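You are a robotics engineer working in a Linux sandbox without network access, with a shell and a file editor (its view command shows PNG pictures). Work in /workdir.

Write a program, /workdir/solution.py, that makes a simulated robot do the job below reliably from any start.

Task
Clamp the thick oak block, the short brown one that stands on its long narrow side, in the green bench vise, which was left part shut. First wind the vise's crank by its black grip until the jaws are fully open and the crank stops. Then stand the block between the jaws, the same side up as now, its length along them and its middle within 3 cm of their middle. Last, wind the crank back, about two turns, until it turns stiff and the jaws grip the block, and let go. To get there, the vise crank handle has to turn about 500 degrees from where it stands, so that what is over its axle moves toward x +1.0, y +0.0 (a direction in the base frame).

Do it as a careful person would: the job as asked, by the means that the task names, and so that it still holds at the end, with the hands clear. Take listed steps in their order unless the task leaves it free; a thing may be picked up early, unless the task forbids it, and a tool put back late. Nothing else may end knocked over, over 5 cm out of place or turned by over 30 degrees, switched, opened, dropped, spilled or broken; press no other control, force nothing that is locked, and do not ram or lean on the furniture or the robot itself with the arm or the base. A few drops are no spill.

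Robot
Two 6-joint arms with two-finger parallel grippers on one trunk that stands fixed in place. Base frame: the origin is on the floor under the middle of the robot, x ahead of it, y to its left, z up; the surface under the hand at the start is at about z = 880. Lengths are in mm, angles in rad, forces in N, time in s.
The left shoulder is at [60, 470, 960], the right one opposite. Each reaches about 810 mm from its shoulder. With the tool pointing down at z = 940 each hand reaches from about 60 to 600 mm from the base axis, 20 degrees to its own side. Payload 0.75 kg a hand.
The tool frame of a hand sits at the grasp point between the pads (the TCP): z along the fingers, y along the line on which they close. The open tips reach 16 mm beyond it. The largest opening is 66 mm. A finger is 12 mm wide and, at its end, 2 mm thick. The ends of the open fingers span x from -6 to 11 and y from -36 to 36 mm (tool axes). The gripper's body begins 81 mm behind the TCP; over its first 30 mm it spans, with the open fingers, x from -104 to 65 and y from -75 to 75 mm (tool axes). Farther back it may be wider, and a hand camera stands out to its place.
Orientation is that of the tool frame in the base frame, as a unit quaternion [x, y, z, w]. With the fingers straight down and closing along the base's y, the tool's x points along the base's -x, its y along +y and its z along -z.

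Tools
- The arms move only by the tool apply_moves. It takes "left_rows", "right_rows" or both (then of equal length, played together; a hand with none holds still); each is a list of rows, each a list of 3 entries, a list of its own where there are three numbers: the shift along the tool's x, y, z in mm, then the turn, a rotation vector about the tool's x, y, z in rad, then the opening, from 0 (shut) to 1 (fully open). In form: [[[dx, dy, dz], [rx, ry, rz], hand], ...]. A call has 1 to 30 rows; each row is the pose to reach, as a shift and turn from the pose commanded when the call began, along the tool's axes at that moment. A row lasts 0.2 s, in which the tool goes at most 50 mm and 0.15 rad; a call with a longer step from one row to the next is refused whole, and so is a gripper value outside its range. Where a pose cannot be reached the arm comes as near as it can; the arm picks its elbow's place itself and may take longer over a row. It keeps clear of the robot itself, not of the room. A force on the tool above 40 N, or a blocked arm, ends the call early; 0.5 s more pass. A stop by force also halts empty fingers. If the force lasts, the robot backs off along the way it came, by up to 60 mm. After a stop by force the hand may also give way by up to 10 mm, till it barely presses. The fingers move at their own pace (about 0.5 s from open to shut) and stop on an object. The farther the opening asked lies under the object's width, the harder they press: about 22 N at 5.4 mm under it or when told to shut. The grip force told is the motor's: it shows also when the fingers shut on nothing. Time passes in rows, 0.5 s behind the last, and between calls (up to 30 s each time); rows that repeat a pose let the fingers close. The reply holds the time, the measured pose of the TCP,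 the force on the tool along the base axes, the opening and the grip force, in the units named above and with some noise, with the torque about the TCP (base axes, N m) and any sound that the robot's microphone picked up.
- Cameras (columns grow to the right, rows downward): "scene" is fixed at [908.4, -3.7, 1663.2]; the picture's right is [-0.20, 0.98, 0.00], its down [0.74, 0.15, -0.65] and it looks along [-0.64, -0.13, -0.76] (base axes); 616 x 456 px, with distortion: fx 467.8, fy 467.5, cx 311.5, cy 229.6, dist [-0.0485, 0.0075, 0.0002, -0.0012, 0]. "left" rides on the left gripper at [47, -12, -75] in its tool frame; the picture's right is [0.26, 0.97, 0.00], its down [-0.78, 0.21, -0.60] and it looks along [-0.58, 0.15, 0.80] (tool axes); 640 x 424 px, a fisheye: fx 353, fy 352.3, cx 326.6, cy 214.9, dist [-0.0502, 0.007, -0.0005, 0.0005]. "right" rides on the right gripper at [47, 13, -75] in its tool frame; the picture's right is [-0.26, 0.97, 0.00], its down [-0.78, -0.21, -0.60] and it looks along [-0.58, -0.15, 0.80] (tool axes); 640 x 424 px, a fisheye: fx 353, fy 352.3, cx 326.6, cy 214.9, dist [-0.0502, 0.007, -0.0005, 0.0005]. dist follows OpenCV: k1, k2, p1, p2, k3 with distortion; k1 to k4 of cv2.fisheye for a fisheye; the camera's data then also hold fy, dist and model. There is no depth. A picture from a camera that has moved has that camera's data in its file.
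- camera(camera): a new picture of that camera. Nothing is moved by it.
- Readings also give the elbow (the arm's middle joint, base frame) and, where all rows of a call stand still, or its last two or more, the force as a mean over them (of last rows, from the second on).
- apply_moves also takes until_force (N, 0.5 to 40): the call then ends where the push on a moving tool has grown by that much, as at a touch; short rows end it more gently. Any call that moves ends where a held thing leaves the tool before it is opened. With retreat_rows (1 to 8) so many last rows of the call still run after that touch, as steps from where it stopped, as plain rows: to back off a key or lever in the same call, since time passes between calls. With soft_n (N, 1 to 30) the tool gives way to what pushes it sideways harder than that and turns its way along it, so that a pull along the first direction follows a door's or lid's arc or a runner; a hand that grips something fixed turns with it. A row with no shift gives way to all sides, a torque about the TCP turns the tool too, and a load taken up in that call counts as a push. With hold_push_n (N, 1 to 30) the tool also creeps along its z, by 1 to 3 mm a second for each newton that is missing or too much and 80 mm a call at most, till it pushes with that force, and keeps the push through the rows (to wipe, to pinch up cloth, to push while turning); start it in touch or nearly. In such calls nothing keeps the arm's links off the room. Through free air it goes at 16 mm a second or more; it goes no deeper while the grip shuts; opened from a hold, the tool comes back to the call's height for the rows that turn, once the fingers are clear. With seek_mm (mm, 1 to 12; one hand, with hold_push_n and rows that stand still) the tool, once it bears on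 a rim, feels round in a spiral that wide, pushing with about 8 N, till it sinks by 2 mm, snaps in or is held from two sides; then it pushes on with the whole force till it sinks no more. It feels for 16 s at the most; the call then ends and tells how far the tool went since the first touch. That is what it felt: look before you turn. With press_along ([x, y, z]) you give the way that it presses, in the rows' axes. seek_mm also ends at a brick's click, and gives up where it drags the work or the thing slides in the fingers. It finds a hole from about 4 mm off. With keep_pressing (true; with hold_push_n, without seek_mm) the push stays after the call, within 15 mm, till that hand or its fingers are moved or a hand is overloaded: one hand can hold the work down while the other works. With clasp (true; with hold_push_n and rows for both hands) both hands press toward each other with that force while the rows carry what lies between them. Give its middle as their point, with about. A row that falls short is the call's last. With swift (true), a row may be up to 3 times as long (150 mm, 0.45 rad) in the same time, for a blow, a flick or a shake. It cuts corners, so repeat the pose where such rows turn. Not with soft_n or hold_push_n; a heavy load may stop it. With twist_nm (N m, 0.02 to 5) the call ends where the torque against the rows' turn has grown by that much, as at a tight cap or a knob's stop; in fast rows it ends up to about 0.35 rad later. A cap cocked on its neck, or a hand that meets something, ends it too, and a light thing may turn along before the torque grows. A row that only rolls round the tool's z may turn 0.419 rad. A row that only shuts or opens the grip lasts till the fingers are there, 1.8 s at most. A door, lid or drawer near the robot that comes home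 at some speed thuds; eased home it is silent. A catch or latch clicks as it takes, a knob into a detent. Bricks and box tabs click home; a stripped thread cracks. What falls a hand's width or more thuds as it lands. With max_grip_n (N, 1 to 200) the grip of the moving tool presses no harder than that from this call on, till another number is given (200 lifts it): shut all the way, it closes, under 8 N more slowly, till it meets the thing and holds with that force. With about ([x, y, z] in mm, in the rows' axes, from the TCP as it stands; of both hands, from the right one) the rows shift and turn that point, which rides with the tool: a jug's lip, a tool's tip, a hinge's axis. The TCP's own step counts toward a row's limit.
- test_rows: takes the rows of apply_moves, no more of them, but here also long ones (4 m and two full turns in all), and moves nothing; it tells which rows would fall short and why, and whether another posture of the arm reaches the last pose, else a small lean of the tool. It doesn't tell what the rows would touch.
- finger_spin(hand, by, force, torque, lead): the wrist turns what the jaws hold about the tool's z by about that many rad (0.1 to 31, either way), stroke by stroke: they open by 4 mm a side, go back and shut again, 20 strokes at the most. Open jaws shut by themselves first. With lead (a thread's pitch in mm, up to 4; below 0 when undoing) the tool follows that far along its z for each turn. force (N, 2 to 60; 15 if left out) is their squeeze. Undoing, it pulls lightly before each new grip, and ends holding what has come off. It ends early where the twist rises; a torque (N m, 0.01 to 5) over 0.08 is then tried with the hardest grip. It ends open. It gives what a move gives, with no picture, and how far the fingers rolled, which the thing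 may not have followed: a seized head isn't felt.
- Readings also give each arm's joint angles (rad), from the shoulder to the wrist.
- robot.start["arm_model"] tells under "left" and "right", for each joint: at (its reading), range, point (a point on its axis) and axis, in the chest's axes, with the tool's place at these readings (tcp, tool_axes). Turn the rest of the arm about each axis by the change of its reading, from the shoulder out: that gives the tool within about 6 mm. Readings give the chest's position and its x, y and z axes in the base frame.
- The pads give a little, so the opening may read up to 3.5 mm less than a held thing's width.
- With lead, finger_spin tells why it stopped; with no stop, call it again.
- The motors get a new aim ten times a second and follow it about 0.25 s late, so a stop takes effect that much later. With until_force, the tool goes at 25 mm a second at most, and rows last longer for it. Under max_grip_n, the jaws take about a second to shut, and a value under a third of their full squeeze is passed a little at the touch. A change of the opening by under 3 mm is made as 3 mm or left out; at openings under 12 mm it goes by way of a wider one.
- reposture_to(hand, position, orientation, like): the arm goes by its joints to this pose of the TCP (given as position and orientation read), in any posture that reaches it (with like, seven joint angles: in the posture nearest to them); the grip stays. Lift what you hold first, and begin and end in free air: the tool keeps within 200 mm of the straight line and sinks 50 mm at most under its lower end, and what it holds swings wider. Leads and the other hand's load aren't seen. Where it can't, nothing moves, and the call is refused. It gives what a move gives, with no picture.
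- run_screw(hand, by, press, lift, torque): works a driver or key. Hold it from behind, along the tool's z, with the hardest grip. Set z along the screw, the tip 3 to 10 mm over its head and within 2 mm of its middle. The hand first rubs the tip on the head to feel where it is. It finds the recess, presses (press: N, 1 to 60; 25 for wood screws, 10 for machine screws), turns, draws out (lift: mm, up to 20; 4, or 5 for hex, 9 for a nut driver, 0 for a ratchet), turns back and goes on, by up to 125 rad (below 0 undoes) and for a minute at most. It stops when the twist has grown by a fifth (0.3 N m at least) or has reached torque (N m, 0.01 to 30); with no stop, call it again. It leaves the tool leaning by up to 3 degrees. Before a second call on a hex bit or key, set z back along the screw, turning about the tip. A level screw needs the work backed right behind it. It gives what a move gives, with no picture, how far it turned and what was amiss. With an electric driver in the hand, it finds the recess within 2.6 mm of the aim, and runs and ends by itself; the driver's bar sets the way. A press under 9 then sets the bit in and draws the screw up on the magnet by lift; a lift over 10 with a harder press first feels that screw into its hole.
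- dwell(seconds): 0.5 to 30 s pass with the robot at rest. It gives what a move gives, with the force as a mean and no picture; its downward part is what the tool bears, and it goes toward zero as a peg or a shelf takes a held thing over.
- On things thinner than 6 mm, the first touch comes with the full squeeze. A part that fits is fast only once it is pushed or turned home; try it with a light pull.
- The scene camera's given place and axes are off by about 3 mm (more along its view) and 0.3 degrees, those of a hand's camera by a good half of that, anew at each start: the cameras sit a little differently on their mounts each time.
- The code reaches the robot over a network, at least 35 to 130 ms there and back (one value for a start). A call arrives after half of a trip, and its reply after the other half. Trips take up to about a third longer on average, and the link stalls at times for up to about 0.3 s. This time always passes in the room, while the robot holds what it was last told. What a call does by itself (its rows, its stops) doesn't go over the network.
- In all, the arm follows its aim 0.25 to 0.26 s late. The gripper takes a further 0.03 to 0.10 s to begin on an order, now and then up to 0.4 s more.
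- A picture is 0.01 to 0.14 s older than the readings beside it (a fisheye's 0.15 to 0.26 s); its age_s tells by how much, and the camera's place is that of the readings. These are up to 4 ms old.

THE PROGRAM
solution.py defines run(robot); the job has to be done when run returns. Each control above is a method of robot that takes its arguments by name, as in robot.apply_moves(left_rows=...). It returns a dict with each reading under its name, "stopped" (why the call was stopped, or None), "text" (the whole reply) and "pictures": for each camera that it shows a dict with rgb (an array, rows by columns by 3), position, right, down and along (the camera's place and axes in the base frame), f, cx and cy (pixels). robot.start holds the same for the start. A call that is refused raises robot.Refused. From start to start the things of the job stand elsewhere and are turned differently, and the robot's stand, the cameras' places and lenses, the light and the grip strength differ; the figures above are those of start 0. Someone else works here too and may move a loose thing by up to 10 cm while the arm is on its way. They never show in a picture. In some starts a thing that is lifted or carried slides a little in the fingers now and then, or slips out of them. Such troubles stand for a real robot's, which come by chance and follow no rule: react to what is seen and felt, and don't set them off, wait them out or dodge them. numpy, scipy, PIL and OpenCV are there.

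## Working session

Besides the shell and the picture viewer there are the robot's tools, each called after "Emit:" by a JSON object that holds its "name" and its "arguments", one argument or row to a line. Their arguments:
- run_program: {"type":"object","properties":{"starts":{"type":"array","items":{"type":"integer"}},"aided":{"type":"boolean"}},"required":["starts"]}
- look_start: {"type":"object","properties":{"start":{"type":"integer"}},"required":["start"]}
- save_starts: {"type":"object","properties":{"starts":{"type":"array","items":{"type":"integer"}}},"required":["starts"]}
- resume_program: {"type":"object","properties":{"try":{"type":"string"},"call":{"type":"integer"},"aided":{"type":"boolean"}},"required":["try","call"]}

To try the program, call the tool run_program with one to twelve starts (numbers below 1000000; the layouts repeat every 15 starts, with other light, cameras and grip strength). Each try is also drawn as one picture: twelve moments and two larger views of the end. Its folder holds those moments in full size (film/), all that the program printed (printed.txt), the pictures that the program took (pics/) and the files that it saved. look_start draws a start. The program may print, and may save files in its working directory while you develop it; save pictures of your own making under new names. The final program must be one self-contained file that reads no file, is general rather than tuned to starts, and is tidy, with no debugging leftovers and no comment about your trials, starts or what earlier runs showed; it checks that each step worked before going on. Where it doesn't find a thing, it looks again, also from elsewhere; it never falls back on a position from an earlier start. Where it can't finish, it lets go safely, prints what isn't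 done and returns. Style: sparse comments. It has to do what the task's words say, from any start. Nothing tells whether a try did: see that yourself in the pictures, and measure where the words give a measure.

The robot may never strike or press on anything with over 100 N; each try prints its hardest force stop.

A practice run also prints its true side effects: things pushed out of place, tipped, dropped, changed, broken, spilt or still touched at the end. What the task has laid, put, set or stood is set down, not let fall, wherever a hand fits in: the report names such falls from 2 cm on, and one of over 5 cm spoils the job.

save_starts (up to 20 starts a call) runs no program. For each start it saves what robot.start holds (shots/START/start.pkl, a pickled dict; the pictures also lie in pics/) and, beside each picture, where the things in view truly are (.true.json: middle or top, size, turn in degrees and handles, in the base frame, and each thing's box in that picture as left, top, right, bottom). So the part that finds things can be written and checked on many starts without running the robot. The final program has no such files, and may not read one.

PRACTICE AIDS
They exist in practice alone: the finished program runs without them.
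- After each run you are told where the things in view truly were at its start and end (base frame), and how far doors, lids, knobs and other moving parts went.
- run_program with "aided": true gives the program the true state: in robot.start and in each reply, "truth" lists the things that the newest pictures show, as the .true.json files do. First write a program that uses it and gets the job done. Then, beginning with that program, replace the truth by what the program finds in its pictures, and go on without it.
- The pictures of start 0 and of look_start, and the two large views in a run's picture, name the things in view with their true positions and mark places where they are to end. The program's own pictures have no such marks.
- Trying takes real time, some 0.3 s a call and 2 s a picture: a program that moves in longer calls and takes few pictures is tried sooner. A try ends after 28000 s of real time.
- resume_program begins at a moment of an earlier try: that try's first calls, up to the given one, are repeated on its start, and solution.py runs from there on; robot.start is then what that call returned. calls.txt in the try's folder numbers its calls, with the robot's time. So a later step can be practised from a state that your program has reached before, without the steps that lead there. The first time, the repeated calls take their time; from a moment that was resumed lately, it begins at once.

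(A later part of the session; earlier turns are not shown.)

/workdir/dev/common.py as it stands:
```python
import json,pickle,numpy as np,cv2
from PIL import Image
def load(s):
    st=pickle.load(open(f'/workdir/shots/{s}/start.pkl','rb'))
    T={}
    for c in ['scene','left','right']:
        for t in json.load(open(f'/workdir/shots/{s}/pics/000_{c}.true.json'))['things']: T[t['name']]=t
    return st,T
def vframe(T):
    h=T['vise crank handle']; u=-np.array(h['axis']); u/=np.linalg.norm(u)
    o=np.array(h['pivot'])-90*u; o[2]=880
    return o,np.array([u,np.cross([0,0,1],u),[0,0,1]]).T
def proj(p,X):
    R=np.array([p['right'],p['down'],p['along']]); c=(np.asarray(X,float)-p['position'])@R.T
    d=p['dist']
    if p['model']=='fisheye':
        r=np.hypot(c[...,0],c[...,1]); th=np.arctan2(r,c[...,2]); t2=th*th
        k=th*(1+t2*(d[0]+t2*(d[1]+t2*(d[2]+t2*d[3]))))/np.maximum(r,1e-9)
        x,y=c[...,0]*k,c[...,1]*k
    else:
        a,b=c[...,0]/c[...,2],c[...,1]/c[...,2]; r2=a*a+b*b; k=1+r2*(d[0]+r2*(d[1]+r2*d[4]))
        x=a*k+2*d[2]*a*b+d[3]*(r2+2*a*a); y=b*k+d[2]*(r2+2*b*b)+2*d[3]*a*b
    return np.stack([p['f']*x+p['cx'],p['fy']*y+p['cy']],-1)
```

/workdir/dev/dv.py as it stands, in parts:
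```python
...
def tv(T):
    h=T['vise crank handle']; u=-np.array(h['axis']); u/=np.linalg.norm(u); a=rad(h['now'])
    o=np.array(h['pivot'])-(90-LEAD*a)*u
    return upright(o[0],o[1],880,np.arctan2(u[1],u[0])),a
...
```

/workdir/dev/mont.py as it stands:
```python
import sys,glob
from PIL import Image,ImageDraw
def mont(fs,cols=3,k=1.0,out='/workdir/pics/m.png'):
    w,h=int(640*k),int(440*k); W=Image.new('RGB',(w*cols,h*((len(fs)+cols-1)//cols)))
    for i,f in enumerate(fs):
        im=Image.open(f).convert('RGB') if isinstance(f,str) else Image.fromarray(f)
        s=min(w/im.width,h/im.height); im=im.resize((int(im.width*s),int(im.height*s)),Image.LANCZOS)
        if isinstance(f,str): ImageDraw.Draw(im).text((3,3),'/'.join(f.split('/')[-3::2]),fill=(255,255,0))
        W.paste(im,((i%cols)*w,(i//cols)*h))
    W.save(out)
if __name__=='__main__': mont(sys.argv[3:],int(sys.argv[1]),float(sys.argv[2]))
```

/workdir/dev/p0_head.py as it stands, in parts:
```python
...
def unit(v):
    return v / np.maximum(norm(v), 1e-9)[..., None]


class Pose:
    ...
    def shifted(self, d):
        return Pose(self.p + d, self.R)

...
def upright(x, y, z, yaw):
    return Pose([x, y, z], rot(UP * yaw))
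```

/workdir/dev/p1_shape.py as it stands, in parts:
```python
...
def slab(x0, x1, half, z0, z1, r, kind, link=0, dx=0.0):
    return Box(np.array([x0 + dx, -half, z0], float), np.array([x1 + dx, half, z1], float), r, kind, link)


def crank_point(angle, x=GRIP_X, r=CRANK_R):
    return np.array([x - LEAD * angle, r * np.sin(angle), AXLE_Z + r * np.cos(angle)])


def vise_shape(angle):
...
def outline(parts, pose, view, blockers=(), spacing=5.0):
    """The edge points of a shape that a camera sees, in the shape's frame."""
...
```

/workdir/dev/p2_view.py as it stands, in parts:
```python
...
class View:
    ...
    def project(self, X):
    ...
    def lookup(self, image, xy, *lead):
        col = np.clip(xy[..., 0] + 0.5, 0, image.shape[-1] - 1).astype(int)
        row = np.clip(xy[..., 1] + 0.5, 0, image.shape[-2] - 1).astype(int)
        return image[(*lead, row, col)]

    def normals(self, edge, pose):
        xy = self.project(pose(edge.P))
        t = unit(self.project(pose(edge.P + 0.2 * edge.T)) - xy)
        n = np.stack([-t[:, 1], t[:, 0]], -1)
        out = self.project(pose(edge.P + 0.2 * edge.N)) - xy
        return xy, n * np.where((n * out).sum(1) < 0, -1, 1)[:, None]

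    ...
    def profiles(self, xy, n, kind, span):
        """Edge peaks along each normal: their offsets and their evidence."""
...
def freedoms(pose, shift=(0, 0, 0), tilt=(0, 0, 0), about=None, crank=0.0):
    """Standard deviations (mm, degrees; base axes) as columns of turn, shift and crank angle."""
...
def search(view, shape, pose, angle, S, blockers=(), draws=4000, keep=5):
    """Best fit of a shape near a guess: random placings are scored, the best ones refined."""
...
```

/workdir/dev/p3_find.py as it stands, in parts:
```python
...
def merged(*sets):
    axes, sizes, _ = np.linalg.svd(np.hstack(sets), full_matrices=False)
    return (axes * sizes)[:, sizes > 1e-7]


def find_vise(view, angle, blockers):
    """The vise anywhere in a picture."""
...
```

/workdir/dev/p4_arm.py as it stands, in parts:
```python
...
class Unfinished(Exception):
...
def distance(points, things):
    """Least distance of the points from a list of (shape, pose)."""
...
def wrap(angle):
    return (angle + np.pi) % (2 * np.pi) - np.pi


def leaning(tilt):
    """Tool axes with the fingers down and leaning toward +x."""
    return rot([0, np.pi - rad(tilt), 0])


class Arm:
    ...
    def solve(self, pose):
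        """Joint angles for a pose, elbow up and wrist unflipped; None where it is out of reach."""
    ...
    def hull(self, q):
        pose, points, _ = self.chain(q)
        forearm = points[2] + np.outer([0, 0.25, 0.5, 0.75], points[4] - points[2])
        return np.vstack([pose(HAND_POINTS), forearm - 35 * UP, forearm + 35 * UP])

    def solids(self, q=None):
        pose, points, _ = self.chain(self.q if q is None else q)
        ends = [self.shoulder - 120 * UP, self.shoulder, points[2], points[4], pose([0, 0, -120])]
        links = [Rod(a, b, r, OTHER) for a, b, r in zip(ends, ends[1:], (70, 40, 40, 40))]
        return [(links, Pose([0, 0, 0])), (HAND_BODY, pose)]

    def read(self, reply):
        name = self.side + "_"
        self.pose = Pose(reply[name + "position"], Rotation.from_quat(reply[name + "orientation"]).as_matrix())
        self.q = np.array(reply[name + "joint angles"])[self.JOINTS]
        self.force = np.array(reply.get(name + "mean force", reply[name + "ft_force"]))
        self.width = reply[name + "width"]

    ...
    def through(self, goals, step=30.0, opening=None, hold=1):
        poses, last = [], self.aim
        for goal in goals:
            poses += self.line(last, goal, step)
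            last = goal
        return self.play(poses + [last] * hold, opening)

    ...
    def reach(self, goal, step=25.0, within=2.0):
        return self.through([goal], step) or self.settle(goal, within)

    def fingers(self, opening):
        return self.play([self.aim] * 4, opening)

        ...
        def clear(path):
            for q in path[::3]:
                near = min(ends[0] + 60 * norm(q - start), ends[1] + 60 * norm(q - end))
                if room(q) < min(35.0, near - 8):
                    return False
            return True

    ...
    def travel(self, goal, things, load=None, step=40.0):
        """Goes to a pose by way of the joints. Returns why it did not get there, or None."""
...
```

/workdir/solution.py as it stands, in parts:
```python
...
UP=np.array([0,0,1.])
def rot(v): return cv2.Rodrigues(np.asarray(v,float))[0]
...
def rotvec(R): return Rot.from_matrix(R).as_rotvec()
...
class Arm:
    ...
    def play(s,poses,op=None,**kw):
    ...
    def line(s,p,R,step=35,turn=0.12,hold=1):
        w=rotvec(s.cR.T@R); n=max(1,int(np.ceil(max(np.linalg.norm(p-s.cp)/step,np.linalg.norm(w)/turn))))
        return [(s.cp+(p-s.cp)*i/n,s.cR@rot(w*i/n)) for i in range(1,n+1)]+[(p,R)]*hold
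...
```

```bash
cd /workdir/dev; cat > p5_crank.py <<'E'
# ---------------------------------------------------------------- the crank

STEP = rad(15)
TILTS = (40, 50, 60, 70, 80)
ROLLS = np.arange(-8, 9) * STEP
BENCH_SHAPE = [slab(-1500, 95, 1500, -45, 0, 0, OTHER)]


def on_grip(angle, tilt, roll, back=0.0):
    """The tool on the crank's grip, in the vise's frame; the pads lie along the grip."""
    axes = rot([roll, 0, 0]) @ rot(UP * np.pi) @ leaning(tilt)
    return Pose(crank_point(angle, GRIP_X + back) + 3 * axes[:, 2] * [0, 1, 1], axes)


class Crank:
    """Winds in strokes: the grip is fixed to its bar, so the hand rolls with it and then takes hold anew."""

    def __init__(self, job):
        self.job = job
        self.arm, self.ease = max(((arm, self.survey(arm)) for arm in job.arms), key=lambda e: e[1].max((0, 2)).min())
        if self.ease.max((0, 2)).min() < 0.1:
            raise Unfinished("no hand can follow the crank all the way round")
        self.seen = job.vise
        self.stance = None

    def survey(self, arm):
        """Ease of holding the grip, by tilt, crank angle and roll."""
        ease = np.full((len(TILTS), 24, len(ROLLS)), -1.0)
        for t, a, r in np.ndindex(ease.shape):
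            pose = self.job.vise * on_grip(a * STEP, TILTS[t], ROLLS[r])
            q = arm.solve(pose)
            if arm.ease(q) > 0:
                points = arm.hull(q)
                room = min(distance(points, [TRUNK, (BENCH_SHAPE, self.job.vise)]) - 10,
                           distance(points[4:], [(vise_shape(a * STEP)[:-1], self.job.vise)]) - 8)
                ease[t, a, r] = min(arm.ease(q), room / 40)
        return ease

    def plan(self, way, wanted):
        """Tilt, first roll and length of the next stroke."""
        angle = self.job.angle
        first = int(np.round(angle / STEP))
        best = None
        for t, r in np.ndindex(len(TILTS), len(ROLLS)):
            least = self.ease[t, first % 24, r]
            for n in range(1, 9):
                if not 0 <= r - way * n < len(ROLLS):
                    break
                least = min(least, self.ease[t, (first + way * n) % 24, r - way * n])
                if least < 0.08:
                    break
                length = n * STEP + way * (first * STEP - angle)
                merit = min(length, wanted) + 4 * min(least, 0.3) - abs(TILTS[t] - 55) / 150
                if best is None or merit > best[0]:
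                    best = merit, TILTS[t], ROLLS[r] + first * STEP - angle, length
        if best is None:
            raise Unfinished("the hand cannot follow the crank further")
        return best[1:]

    def sight(self, wide=False):
        """Finds the crank in the hand's own picture, which also takes up the arm's error."""
        job, view = self.job, self.job.look(self.arm.side)
        fits = []
        for turns in ([0], range(1, 12)):
            for pose in (self.seen, job.vise):
                S = merged(freedoms(pose, [7] * 3, [3] * 3, self.arm.pose.p), freedoms(pose, crank=10 if wide else 6))
                fits += [search(view, vise_shape, pose, job.angle + wrap(k * np.pi / 6), S, [(BENCH_SHAPE, pose)])
                         for k in turns]
                fit = max(fits, key=lambda fit: fit.score)
                grip = support(view, vise_shape(fit.angle), fit.pose, part=-1)
                DBG_SIGHT(job, self.arm, view, fit, grip)  # DBG
                if fit.match > 0.27 and fit.count > 60 and grip > 0.3:
                    self.seen, job.angle = fit.pose, fit.angle
                    return True
                if not wide:
                    continue
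            if not wide:
                break
        return False

    def place(self, back, stance=None):
        return self.seen * on_grip(self.job.angle, *(stance or self.stance), back)

    def passable(self, goal):
        path = self.arm.line(self.arm.pose, goal, 10.0)
        postures = [self.arm.solve(pose) for pose in path]
        return all(self.arm.ease(q) > 0.03 and distance(self.arm.hull(q), [TRUNK]) > 5 for q in postures)

    def standoff(self, stance, most):
        """The farthest easy pose, up to a distance, from which the hand can go straight to the grip."""
        near = self.place(0, stance)
        axis, finger = self.seen.R[:, 0], -near.R[:, 2]
        options = [near.shifted(d * unit(way)) for d in (most, 0.75 * most, 0.55 * most)
                   for way in (axis + finger, finger, finger + UP)]
        for pose in options:
            q = self.arm.solve(pose)
            if self.arm.ease(q) > 0.08 and distance(self.arm.hull(q), [TRUNK]) > 15:
                return pose
        return options[-1]

    def leave(self):
        if self.stance is not None:
            self.arm.through([self.place(20), self.standoff(self.stance, 110)], opening=1.0)
            self.stance = None

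    def approach(self, stance):
        """Brings the open hand round the grip's free end and makes sure of where the grip is."""
        job, arm = self.job, self.arm
        if self.stance is not None and self.passable(self.place(22, stance)):
            arm.through([self.place(22), self.place(22, stance)], 20.0)
            self.stance = stance
            if self.sight():
                return True
        self.leave()
        for most in (110, 150, 80):
            before = job.angle
            if arm.travel(self.standoff(stance, most), job.obstacles(arm)) or not self.sight(wide=True):
                continue
            if abs(job.angle - before) > STEP:
                return False
            arm.reach(self.standoff(stance, 60), within=5)
            self.sight()
            arm.reach(self.place(22, stance), within=5)
            self.stance = stance
            if self.sight():
                return True
            self.leave()
        raise Unfinished("the crank's grip was not found")

    def take(self, stance):
        if not self.approach(stance):
            return False
        self.arm.reach(self.place(0), 12.0, 2.5)
        LOG("  take", np.degrees(self.job.angle), stance[0], np.degrees(stance[1]), "off", self.arm.pose.p - self.place(0).p)  # DBG
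        self.arm.fingers(0.0)
        if 13 < self.arm.width < 25:
            return True
        self.arm.fingers(1.0)
        return False

    def bearing(self, pose):
        _, y, z = self.seen.inv()(pose.p)
        return np.arctan2(y, z - AXLE_Z)

    def stroke(self, way, length, due):
        """Turns the held crank. Returns whether it came to a stand against the push."""
        job, arm = self.job, self.arm
        first, held, zero = job.angle, self.seen.inv() * arm.pose, self.bearing(arm.pose)

        def turned(by):
            turn = rot([-way * by, 0, 0])
            return self.seen * Pose(UP * AXLE_Z - turn @ UP * AXLE_Z - [way * by * LEAD, 0, 0], turn) * held

        sent = done = 0.0
        stalled = False
        while sent < length + rad(LAG) and done < length - rad(4):
            goal = sent + (rad(6) if way * (due - first) - sent < rad(30) else rad(30))
            goal = min(goal, length + rad(LAG))
            stopped = arm.play([turned(by) for by in np.linspace(sent, goal, int((goal - sent) / 0.08) + 2)[1:]] + [turned(goal)])
            sent, done = goal, done + wrap(way * (self.bearing(arm.pose) - zero) - done)
            along = unit(turned(done + 0.01).p - turned(done).p)
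            LOG("    sent %.0f done %.1f lead %.1f" % tuple(np.degrees([first + way * sent, first + way * done, sent - done])), "push %.0f" % (-arm.force @ along), arm.force, arm.width, arm.pose.p - arm.aim.p)  # DBG
            if stopped or arm.width < 12:
                stalled = arm.width >= 12
                break
            if sent - done > rad(STALL):
                stalled = True
                break
        job.angle = first + way * done
        tilt, roll = self.stance
        self.stance = tilt, roll - way * done
        return stalled

    def release(self):
        arm = self.arm
        arm.through([arm.pose], 10.0, hold=0)
        arm.fingers(1.0)

    def wind(self, way, due, most):
        """Winds until the crank stands against the hand; it should near the angle due."""
        job, misses = self.job, 0
        while way * (job.angle - due) < most:
            wanted = max(way * (due - job.angle) + rad(35), rad(45))
            tilt, roll, length = self.plan(way, wanted)
            if not self.take((tilt, roll)):
                misses += 1
                if misses > 6:
                    raise Unfinished("the hand got no hold of the crank")
                continue
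            stalled = self.stroke(way, length, due)
            self.release()
            if stalled:
                return True
        return False


LAG, STALL = 10, 22
E
cat >> p2_view.py <<'E'
def support(view, parts, pose, blockers=(), part=None):
    """Mean edge evidence along a placed shape's outline, or along that of one part."""
    edge = outline(parts, pose, view, blockers)
    xy, n = view.normals(edge, pose)
    use = (view.lookup(view.free, xy) > 0) & (part is None or edge.part == part % len(parts))
    if use.sum() < 5:
        return 0.0
    offsets, e = view.profiles(xy[use], n[use], edge.kind[use], 5)
    return (e * np.exp(-0.5 * (offsets / 2.0) ** 2)).max(1).mean()


E
cat > p8_job.py <<'E'
class Job:
    def __init__(self, robot):
        self.robot = robot
        self.arms = [Arm(robot, "left"), Arm(robot, "right")]
        self.angle = rad(500)
        self.vise = None

    def look(self, camera):
        reply = self.robot.camera(camera=camera)
        DBG_KEEP(self, reply, camera)  # DBG
        return View(reply["pictures"][camera], camera)

    def obstacles(self, arm):
        others = [solid for other in self.arms if other is not arm for solid in other.solids()]
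        return [TRUNK, (BENCH_SHAPE + vise_shape(self.angle), self.vise)] + others

    def run(self):
        view = View(self.robot.start["pictures"]["scene"], "scene")
        fit = find_vise(view, self.angle, [s for arm in self.arms for s in arm.solids()])
        self.vise = upright(*fit.pose.p[:2], BENCH, fit.pose.yaw)
        crank = Crank(self)
        for arm in self.arms:
            if arm is not crank.arm:
                LOG(arm.travel(Pose(arm.shoulder + [240, 0, 220], leaning(0)), self.obstacles(arm)))
        LOG("open", crank.wind(-1, 0.0, rad(400)), np.degrees(self.angle))
        crank.leave()


def run(robot):
    try:
        Job(robot).run()
    except Unfinished as trouble:
        print("Not done:", trouble)
E
cat > dbg.py <<'E'
import pickle, os
np.set_printoptions(precision=1,suppress=True,linewidth=200)
def LOG(*a): print(*[round(float(x),2) if isinstance(x,(float,np.floating)) else x for x in a])
_N=[0]; TRUTH={}
def DBG_KEEP(job,reply,camera):
    _N[0]+=1; TRUTH.clear(); TRUTH.update({t['name']:t for t in reply.get('truth',[])})
    arms={a.side:(a.pose.p,a.pose.R,a.q,a.width) for a in job.arms}
    pickle.dump(dict(reply=reply,arms=arms,angle=job.angle,vise=None if job.vise is None else (job.vise.p,job.vise.R)),open('k%03d_%s.pkl'%(_N[0],camera),'wb'))
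def DBG_DRAW(view,items,tag=''):
    im=np.ascontiguousarray(view.rgb[...,::-1])
    for parts,pose,*bl in items:
        e=outline(parts,pose,view,bl[0] if bl else ()); xy=view.project(pose(e.P))
        for p,kd in zip(xy,e.kind):
            if np.abs(p).max()<2000: cv2.circle(im,tuple(p.round().astype(int)),1,[(255,255,0),(0,0,255),(0,255,255),(255,0,0)][kd],-1)
    cv2.imwrite('o%03d_%s%s.jpg'%(_N[0],view.camera,tag),im)
def DBG_SIGHT(job,arm,view,fit,grip):
    g=crank_point(fit.angle); h=TRUTH.get('vise crank handle')
    LOG('  sight',_N[0],'m %.2f n %d grip %.2f'%(fit.match,fit.count,grip),'ang %.1f (was %.1f)'%(np.degrees(fit.angle),np.degrees(job.angle)),'true',h and h['now'],'err',fit.pose(g)-job.vise(g),np.degrees(rotvec(fit.pose.R@job.vise.R.T)))
    DBG_DRAW(view,[(vise_shape(fit.angle),fit.pose,[(BENCH_SHAPE,fit.pose)])])
E
cat > build.sh <<'E'
#!/bin/bash
cd /workdir/dev
if [ "$1" = final ]; then cat p[0-9]_*.py | grep -v '# DBG$' > ../solution.py
else cat p[0-9]_*.py dbg.py $1 > ../solution.py; fi
python3 -m py_compile ../solution.py && wc -l ../solution.py; rm -rf ../__pycache__
E
chmod +x build.sh; ./build.sh
cat > t8.py <<'E'
from dv import *
exec(open('dbg.py').read())
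class Rb: pass
for s in (0,3,10,1,14):
    st,T=load(s); V,a=tv(T); rb=Rb(); rb.start=st; j=Job(rb); j.vise=V; t=time.time(); c=Crank(j); print(s,c.arm.side,'%.1fs'%(time.time()-t))
    for way,due in((-1,0),(1,rad(720))):
        out=[]
        while way*(due-j.angle)>0:
            t,r,l=c.plan(way,max(way*(due-j.angle)+rad(35),rad(45))); out.append('%.0f:t%d r%.0f l%.0f'%(np.degrees(j.angle),t,np.degrees(r),np.degrees(l))); j.angle+=way*l
        j.angle=0; print('  ',' | '.join(out))
E
python3 t8.py
```

```text
960 ../solution.py
0 left 1.5s
   500:t60 r-20 l125 | 375:t80 r-15 l120 | 255:t60 r-30 l120 | 135:t60 r-15 l120 | 15:t50 r-15 l60
   0:t60 r120 l120 | 120:t60 r105 l120 | 240:t80 r105 l120 | 360:t60 r120 l120 | 480:t60 r105 l120 | 600:t80 r105 l120 | 720:t50 r45 l45
3 left 1.7s
   500:t70 r-5 l125 | 375:t70 r-90 l120 | 255:t70 r-30 l120 | 135:t70 r0 l120 | 15:t80 r-15 l60
   0:t70 r120 l120 | 120:t70 r90 l120 | 240:t70 r30 l120 | 360:t70 r120 l120 | 480:t70 r90 l120 | 600:t70 r30 l120 | 720:t60 r45 l45
10 left 1.4s
   500:t50 r-5 l125 | 375:t80 r-30 l120 | 255:t60 r-30 l120 | 135:t50 r0 l120 | 15:t60 r-30 l60
   0:t60 r105 l120 | 120:t60 r90 l120 | 240:t60 r45 l120 | 360:t60 r105 l120 | 480:t60 r90 l120 | 600:t60 r45 l120 | 720:t50 r30 l45
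1 left 1.5s
   500:t50 r25 l95 | 405:t40 r-105 l120 | 285:t40 r15 l90 | 195:t40 r30 l30 | 165:t50 r15 l15 | 150:t50 r15 l105 | 45:t40 r-105 l90
   0:t40 r45 l105 | 105:t50 r-15 l15 | 120:t40 r-15 l15 | 135:t40 r45 l15 | 150:t50 r30 l15 | 165:t50 r45 l120 | 285:t40 r15 l120 | 405:t50 r105 l75 | 480:t40 r-15 l15 | 495:t40 r45 l15 | 510:t50 r30 l15 | 525:t50 r45 l120 | 645:t40 r15 l120
14 left 1.5s
   500:t60 r25 l95 | 405:t40 r-75 l120 | 285:t60 r0 l120 | 165:t50 r15 l105 | 60:t40 r-90 l105
   0:t40 r45 l105 | 105:t40 r120 l105 | 210:t70 r120 l120 | 330:t40 r30 l120 | 450:t50 r105 l105 | 555:t70 r120 l120 | 675:t50 r120 l90
```

```bash
cd /workdir/dev; ls -la; cat build.sh; wc -l p*.py dbg.py; cat p0_head.py p1_shape.py
```

```text
total 160
drwxr-xr-x 2 agent agent  4096 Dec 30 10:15 .
drwxr-xr-x 7 agent agent  4096 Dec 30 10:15 ..
-rw-r--r-- 1 agent agent  2168 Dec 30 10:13 a.txt
-rw-r--r-- 1 agent agent  2248 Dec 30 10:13 b.txt
-rwxr-xr-x 1 agent agent   242 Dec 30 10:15 build.sh
-rw-r--r-- 1 agent agent  3435 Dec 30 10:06 cal.py
-rw-r--r-- 1 agent agent   669 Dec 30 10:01 col.py
-rw-r--r-- 1 agent agent  1067 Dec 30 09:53 common.py
-rw-r--r-- 1 agent agent  1391 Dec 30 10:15 dbg.py
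-rw-r--r-- 1 agent agent  1002 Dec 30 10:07 dims.pkl
-rw-r--r-- 1 agent agent  1201 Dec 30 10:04 dv.py
-rw-r--r-- 1 agent agent  1058 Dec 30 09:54 e1.py
-rw-r--r-- 1 agent agent  1012 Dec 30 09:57 e2.py
-rw-r--r-- 1 agent agent  1418 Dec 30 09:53 kin.py
-rw-r--r-- 1 agent agent   653 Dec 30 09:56 mont.py
-rw-r--r-- 1 agent agent  1970 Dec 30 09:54 mot.py
-rw-r--r-- 1 agent agent  1215 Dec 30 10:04 p0_head.py
-rw-r--r-- 1 agent agent  6307 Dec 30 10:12 p1_shape.py
-rw-r--r-- 1 agent agent 11035 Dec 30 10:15 p2_view.py
-rw-r--r-- 1 agent agent  4203 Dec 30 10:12 p3_find.py
-rw-r--r-- 1 agent agent 10086 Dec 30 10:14 p4_arm.py
-rw-r--r-- 1 agent agent  8714 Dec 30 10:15 p5_crank.py
-rw-r--r-- 1 agent agent  1233 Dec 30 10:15 p8_job.py
-rw-r--r-- 1 agent agent   989 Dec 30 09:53 rect.py
-rw-r--r-- 1 agent agent  1009 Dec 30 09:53 t1.py
-rw-r--r-- 1 agent agent  1035 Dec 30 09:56 t2.py
-rw-r--r-- 1 agent agent   544 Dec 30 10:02 t3.py
-rw-r--r-- 1 agent agent   526 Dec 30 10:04 t4.py
-rw-r--r-- 1 agent agent   689 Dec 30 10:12 t5.py
-rw-r--r-- 1 agent agent   663 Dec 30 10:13 t6.py
-rw-r--r-- 1 agent agent   884 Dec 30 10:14 t7.py
-rw-r--r-- 1 agent agent   538 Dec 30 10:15 t8.py
#!/bin/bash
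cd /workdir/dev
if [ "$1" = final ]; then cat p[0-9]_*.py | grep -v '# DBG$' > ../solution.py
else cat p[0-9]_*.py dbg.py $1 > ../solution.py; fi
python3 -m py_compile ../solution.py && wc -l ../solution.py; rm -rf ../__pycache__
   57 p0_head.py
  129 p1_shape.py
  216 p2_view.py
   90 p3_find.py
  219 p4_arm.py
  197 p5_crank.py
   33 p8_job.py
   19 dbg.py
  960 total
"""Open the bench vise by its crank, stand the oak block between the jaws and clamp it."""
from collections import namedtuple

import cv2
import numpy as np
from scipy.spatial.transform import Rotation

BENCH = 880.0
EYE = np.eye(3)
UP = EYE[2]
rad = np.radians


def rot(v):
    return cv2.Rodrigues(np.asarray(v, float))[0]


def rotvec(m):
    return Rotation.from_matrix(m).as_rotvec()


def norm(v):
    return np.linalg.norm(v, axis=-1)


def unit(v):
    return v / np.maximum(norm(v), 1e-9)[..., None]


class Pose:
    def __init__(self, p, R=EYE):
        self.p, self.R = np.array(p, float), np.array(R, float)

    def __call__(self, x):
        return np.asarray(x, float) @ self.R.T + self.p

    def __mul__(self, other):
        return Pose(self(other.p), self.R @ other.R)

    def inv(self):
        return Pose(-self.p @ self.R, self.R.T)

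    def shifted(self, d):
        return Pose(self.p + d, self.R)

    def gap(self, other):
        return norm(self.p - other.p), norm(rotvec(self.R.T @ other.R))

    @property
    def yaw(self):
        return np.arctan2(self.R[1, 0] - self.R[0, 1], self.R[0, 0] + self.R[1, 1])


def upright(x, y, z, yaw):
    return Pose([x, y, z], rot(UP * yaw))


# ---------------------------------------------------------------- shapes

OTHER, GREEN, BLACK, OAK = range(4)
Box = namedtuple("Box", "lo hi r kind link", defaults=(0,))
Rod = namedtuple("Rod", "a b r kind link", defaults=(0,))

# Vise frame: on the bench under the middle of the open jaws, x toward the crank, z up.
# The crank's angle counts from the open stop, where the grip stands over the axle.
LEAD = 6.0 / (2 * np.pi)
AXLE_Z, CRANK_R, GRIP_X, GRIP_R = 60.0, 80.0, 185.0, 10.0
SLIDE_Z, JAW_Z = 80.0, 135.0
BLOCK = np.array([140.0, 38.0, 85.0])

DIMS = dict(
    base=(-161, 10, 75.5, 0, 13, 3), body=(-153, -27, 40, 13, 84, 5), anvil=(-149.5, -81, 34.7, 85, 98.5, 0),
    jaw0=(-70, -29.5, 60, 86, 134.5, 6), plate0=(-29.7, -25.3, 59.7, 104.5, 134, 0), slide=(-27, 35, 20, 41, 79, 0),
    plate1=(25.3, 29.7, 59.7, 104.5, 134, 0), jaw1=(29, 65, 60, 86, 134.5, 6), nose=(35, 87.5, 28, 30, 89, 8),
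    rods=(168.8, 13, 158.2, 5, 60, 88, 159, 204, 10))


def slab(x0, x1, half, z0, z1, r, kind, link=0, dx=0.0):
    return Box(np.array([x0 + dx, -half, z0], float), np.array([x1 + dx, half, z1], float), r, kind, link)


def crank_point(angle, x=GRIP_X, r=CRANK_R):
    return np.array([x - LEAD * angle, r * np.sin(angle), AXLE_Z + r * np.cos(angle)])


def vise_shape(angle):
    dx = -LEAD * angle
    D = DIMS
    end, rs, xb, rb, l0, l1, g0, g1, rg = D['rods']
    return [
        slab(*D['base'], GREEN), slab(*D['body'], GREEN), slab(*D['anvil'], OTHER),
        slab(*D['jaw0'], GREEN), slab(*D['plate0'], OTHER), slab(*D['slide'], OTHER),
        slab(*D['plate1'], OTHER, 1, dx), slab(*D['jaw1'], GREEN, 1, dx), slab(*D['nose'], GREEN, 1, dx),
        Rod(crank_point(angle, D['nose'][1] - 2, 0), crank_point(angle, end, 0), rs, OTHER, 1),
        Rod(crank_point(angle, xb, -l0), crank_point(angle, xb, l1), rb, OTHER, 2),
        Rod(crank_point(angle, g0), crank_point(angle, g1), rg, BLACK, 2),
    ]


def block_shape(_=0.0):
    return [Box(-BLOCK / 2, BLOCK / 2, 0, OAK)]


def cast(parts, eye, rays):
    """Distance at which each ray enters each part (inf where it misses)."""
    out = np.full((len(parts), len(rays)), np.inf)
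    rays = np.where(np.abs(rays) < 1e-9, 1e-9, rays)
    for i, part in enumerate(parts):
        if isinstance(part, Box):
            t0, t1 = (part.lo + 0.2 * part.r - eye) / rays, (part.hi - 0.2 * part.r - eye) / rays
            near, far = np.minimum(t0, t1).max(1), np.maximum(t0, t1).min(1)
        else:
            axis, o = unit(part.b - part.a), eye - part.a
            along = rays @ axis + 1e-12
            d, e = rays - np.outer(along, axis), o - (o @ axis) * axis
            a, b = (d * d).sum(1) + 1e-12, d @ e
            disc = b * b - a * (e @ e - part.r ** 2)
            root = np.sqrt(np.maximum(disc, 0))
            t0, t1 = -(o @ axis) / along, (norm(part.b - part.a) - o @ axis) / along
            near = np.maximum((-b - root) / a, np.minimum(t0, t1))
            far = np.where(disc > 0, np.minimum((-b + root) / a, np.maximum(t0, t1)), -np.inf)
        hit = (near < far) & (far > 0)
        out[i, hit] = near[hit]
    return out


def contours(part, eye, pitch):
    """Yields points, tangents and outward normals of a part's edges, and whether they bound it."""
    def run(a, b):
        n = int(np.clip(norm(unit(b - eye) - unit(a - eye)) / pitch, 1, 40))
        return a + np.outer((np.arange(n) + 0.5) / n, b - a), np.tile(unit(b - a), (n, 1))

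    if isinstance(part, Rod):
        P, T = run(part.a, part.b)
        axis, side = T[0], unit(np.cross(T[0], part.a - eye))
        if norm(np.cross(axis, part.a - eye)) > 1.5 * part.r:
            for s in (side, -side):
                yield P + part.r * s, T, np.tile(s, (len(P), 1)), True
        for centre, face in ((part.a, -axis), (part.b, axis)):
            n = int(np.clip(6.3 * part.r / (pitch * norm(centre - eye)), 6, 48))
            w = np.arange(n)[:, None] * 2 * np.pi / n
            N = np.cos(w) * side + np.sin(w) * np.cross(axis, side)
            P = centre + part.r * N
            away = (((eye - P) * N).sum(1) < 0) == ((eye - centre) @ face > 0)
            yield P[away], np.cross(axis, N)[away], unit(N + face)[away], True
        return
    lo, hi = part.lo + part.r, part.hi - part.r
    for k in range(3):
        i, j = (k + 1) % 3, (k + 2) % 3
        for si, sj in ((-1, -1), (-1, 1), (1, -1), (1, 1)):
            a = lo.copy()
            a[i], a[j] = (hi if si > 0 else lo)[i], (hi if sj > 0 else lo)[j]
            faces = int((eye - a)[i] * si > part.r) + int((eye - a)[j] * sj > part.r)
            if faces == 1 or (faces == 2 and part.r == 0):
                P, T = run(a, a + EYE[k] * (hi - lo)[k])
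                n = unit(np.cross(EYE[k], a - eye))
                n *= np.sign(n[i] * si + n[j] * sj) or 1
                yield P + part.r * n, T, np.tile(n, (len(P), 1)), faces == 1


Outline = namedtuple("Outline", "P T N kind link part")


def outline(parts, pose, view, blockers=(), spacing=5.0):
    """The edge points of a shape that a camera sees, in the shape's frame."""
    eye = pose.inv()(view.pose.p)
    found = [(P, T, N, np.full(len(P), i), np.full(len(P), bounds))
             for i, part in enumerate(parts) for P, T, N, bounds in contours(part, eye, spacing / view.f[0])]
    P, T, N, own, bounds = map(np.concatenate, zip(*found))
    reach, index = norm(P - eye), np.arange(len(P))
    rays = unit(P + N * np.maximum(0.6, 1.5 * reach / view.f[0])[:, None] - eye)
    hits, direct = cast(parts, eye, rays), cast(parts, eye, unit(P - N * 0.6 - eye))
    hits[own, index] = direct[own, index] = np.inf
    keep = (direct.min(0) > reach - 1) & (hits.min(0) > reach - 6)
    for shape, place in blockers:
        keep &= cast(shape, place.inv()(view.pose.p), rays @ (place.R.T @ pose.R).T).min(0) > reach
    kinds = np.array([part.kind for part in parts])
    behind = np.where(np.isfinite(hits.min(0)), kinds[hits.argmin(0)], -1)
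    keep &= ~((behind == GREEN) & (kinds[own] == GREEN))
    flip = bounds & (behind == GREEN) & (kinds[own] == OTHER)
    kind = np.where(flip, GREEN, np.where(bounds, kinds[own], OTHER))
    N = np.where(flip[:, None], -N, N)
    link = np.array([part.link for part in parts])[own]
    return Outline(P[keep], T[keep], N[keep], kind[keep], link[keep], own[keep])
```

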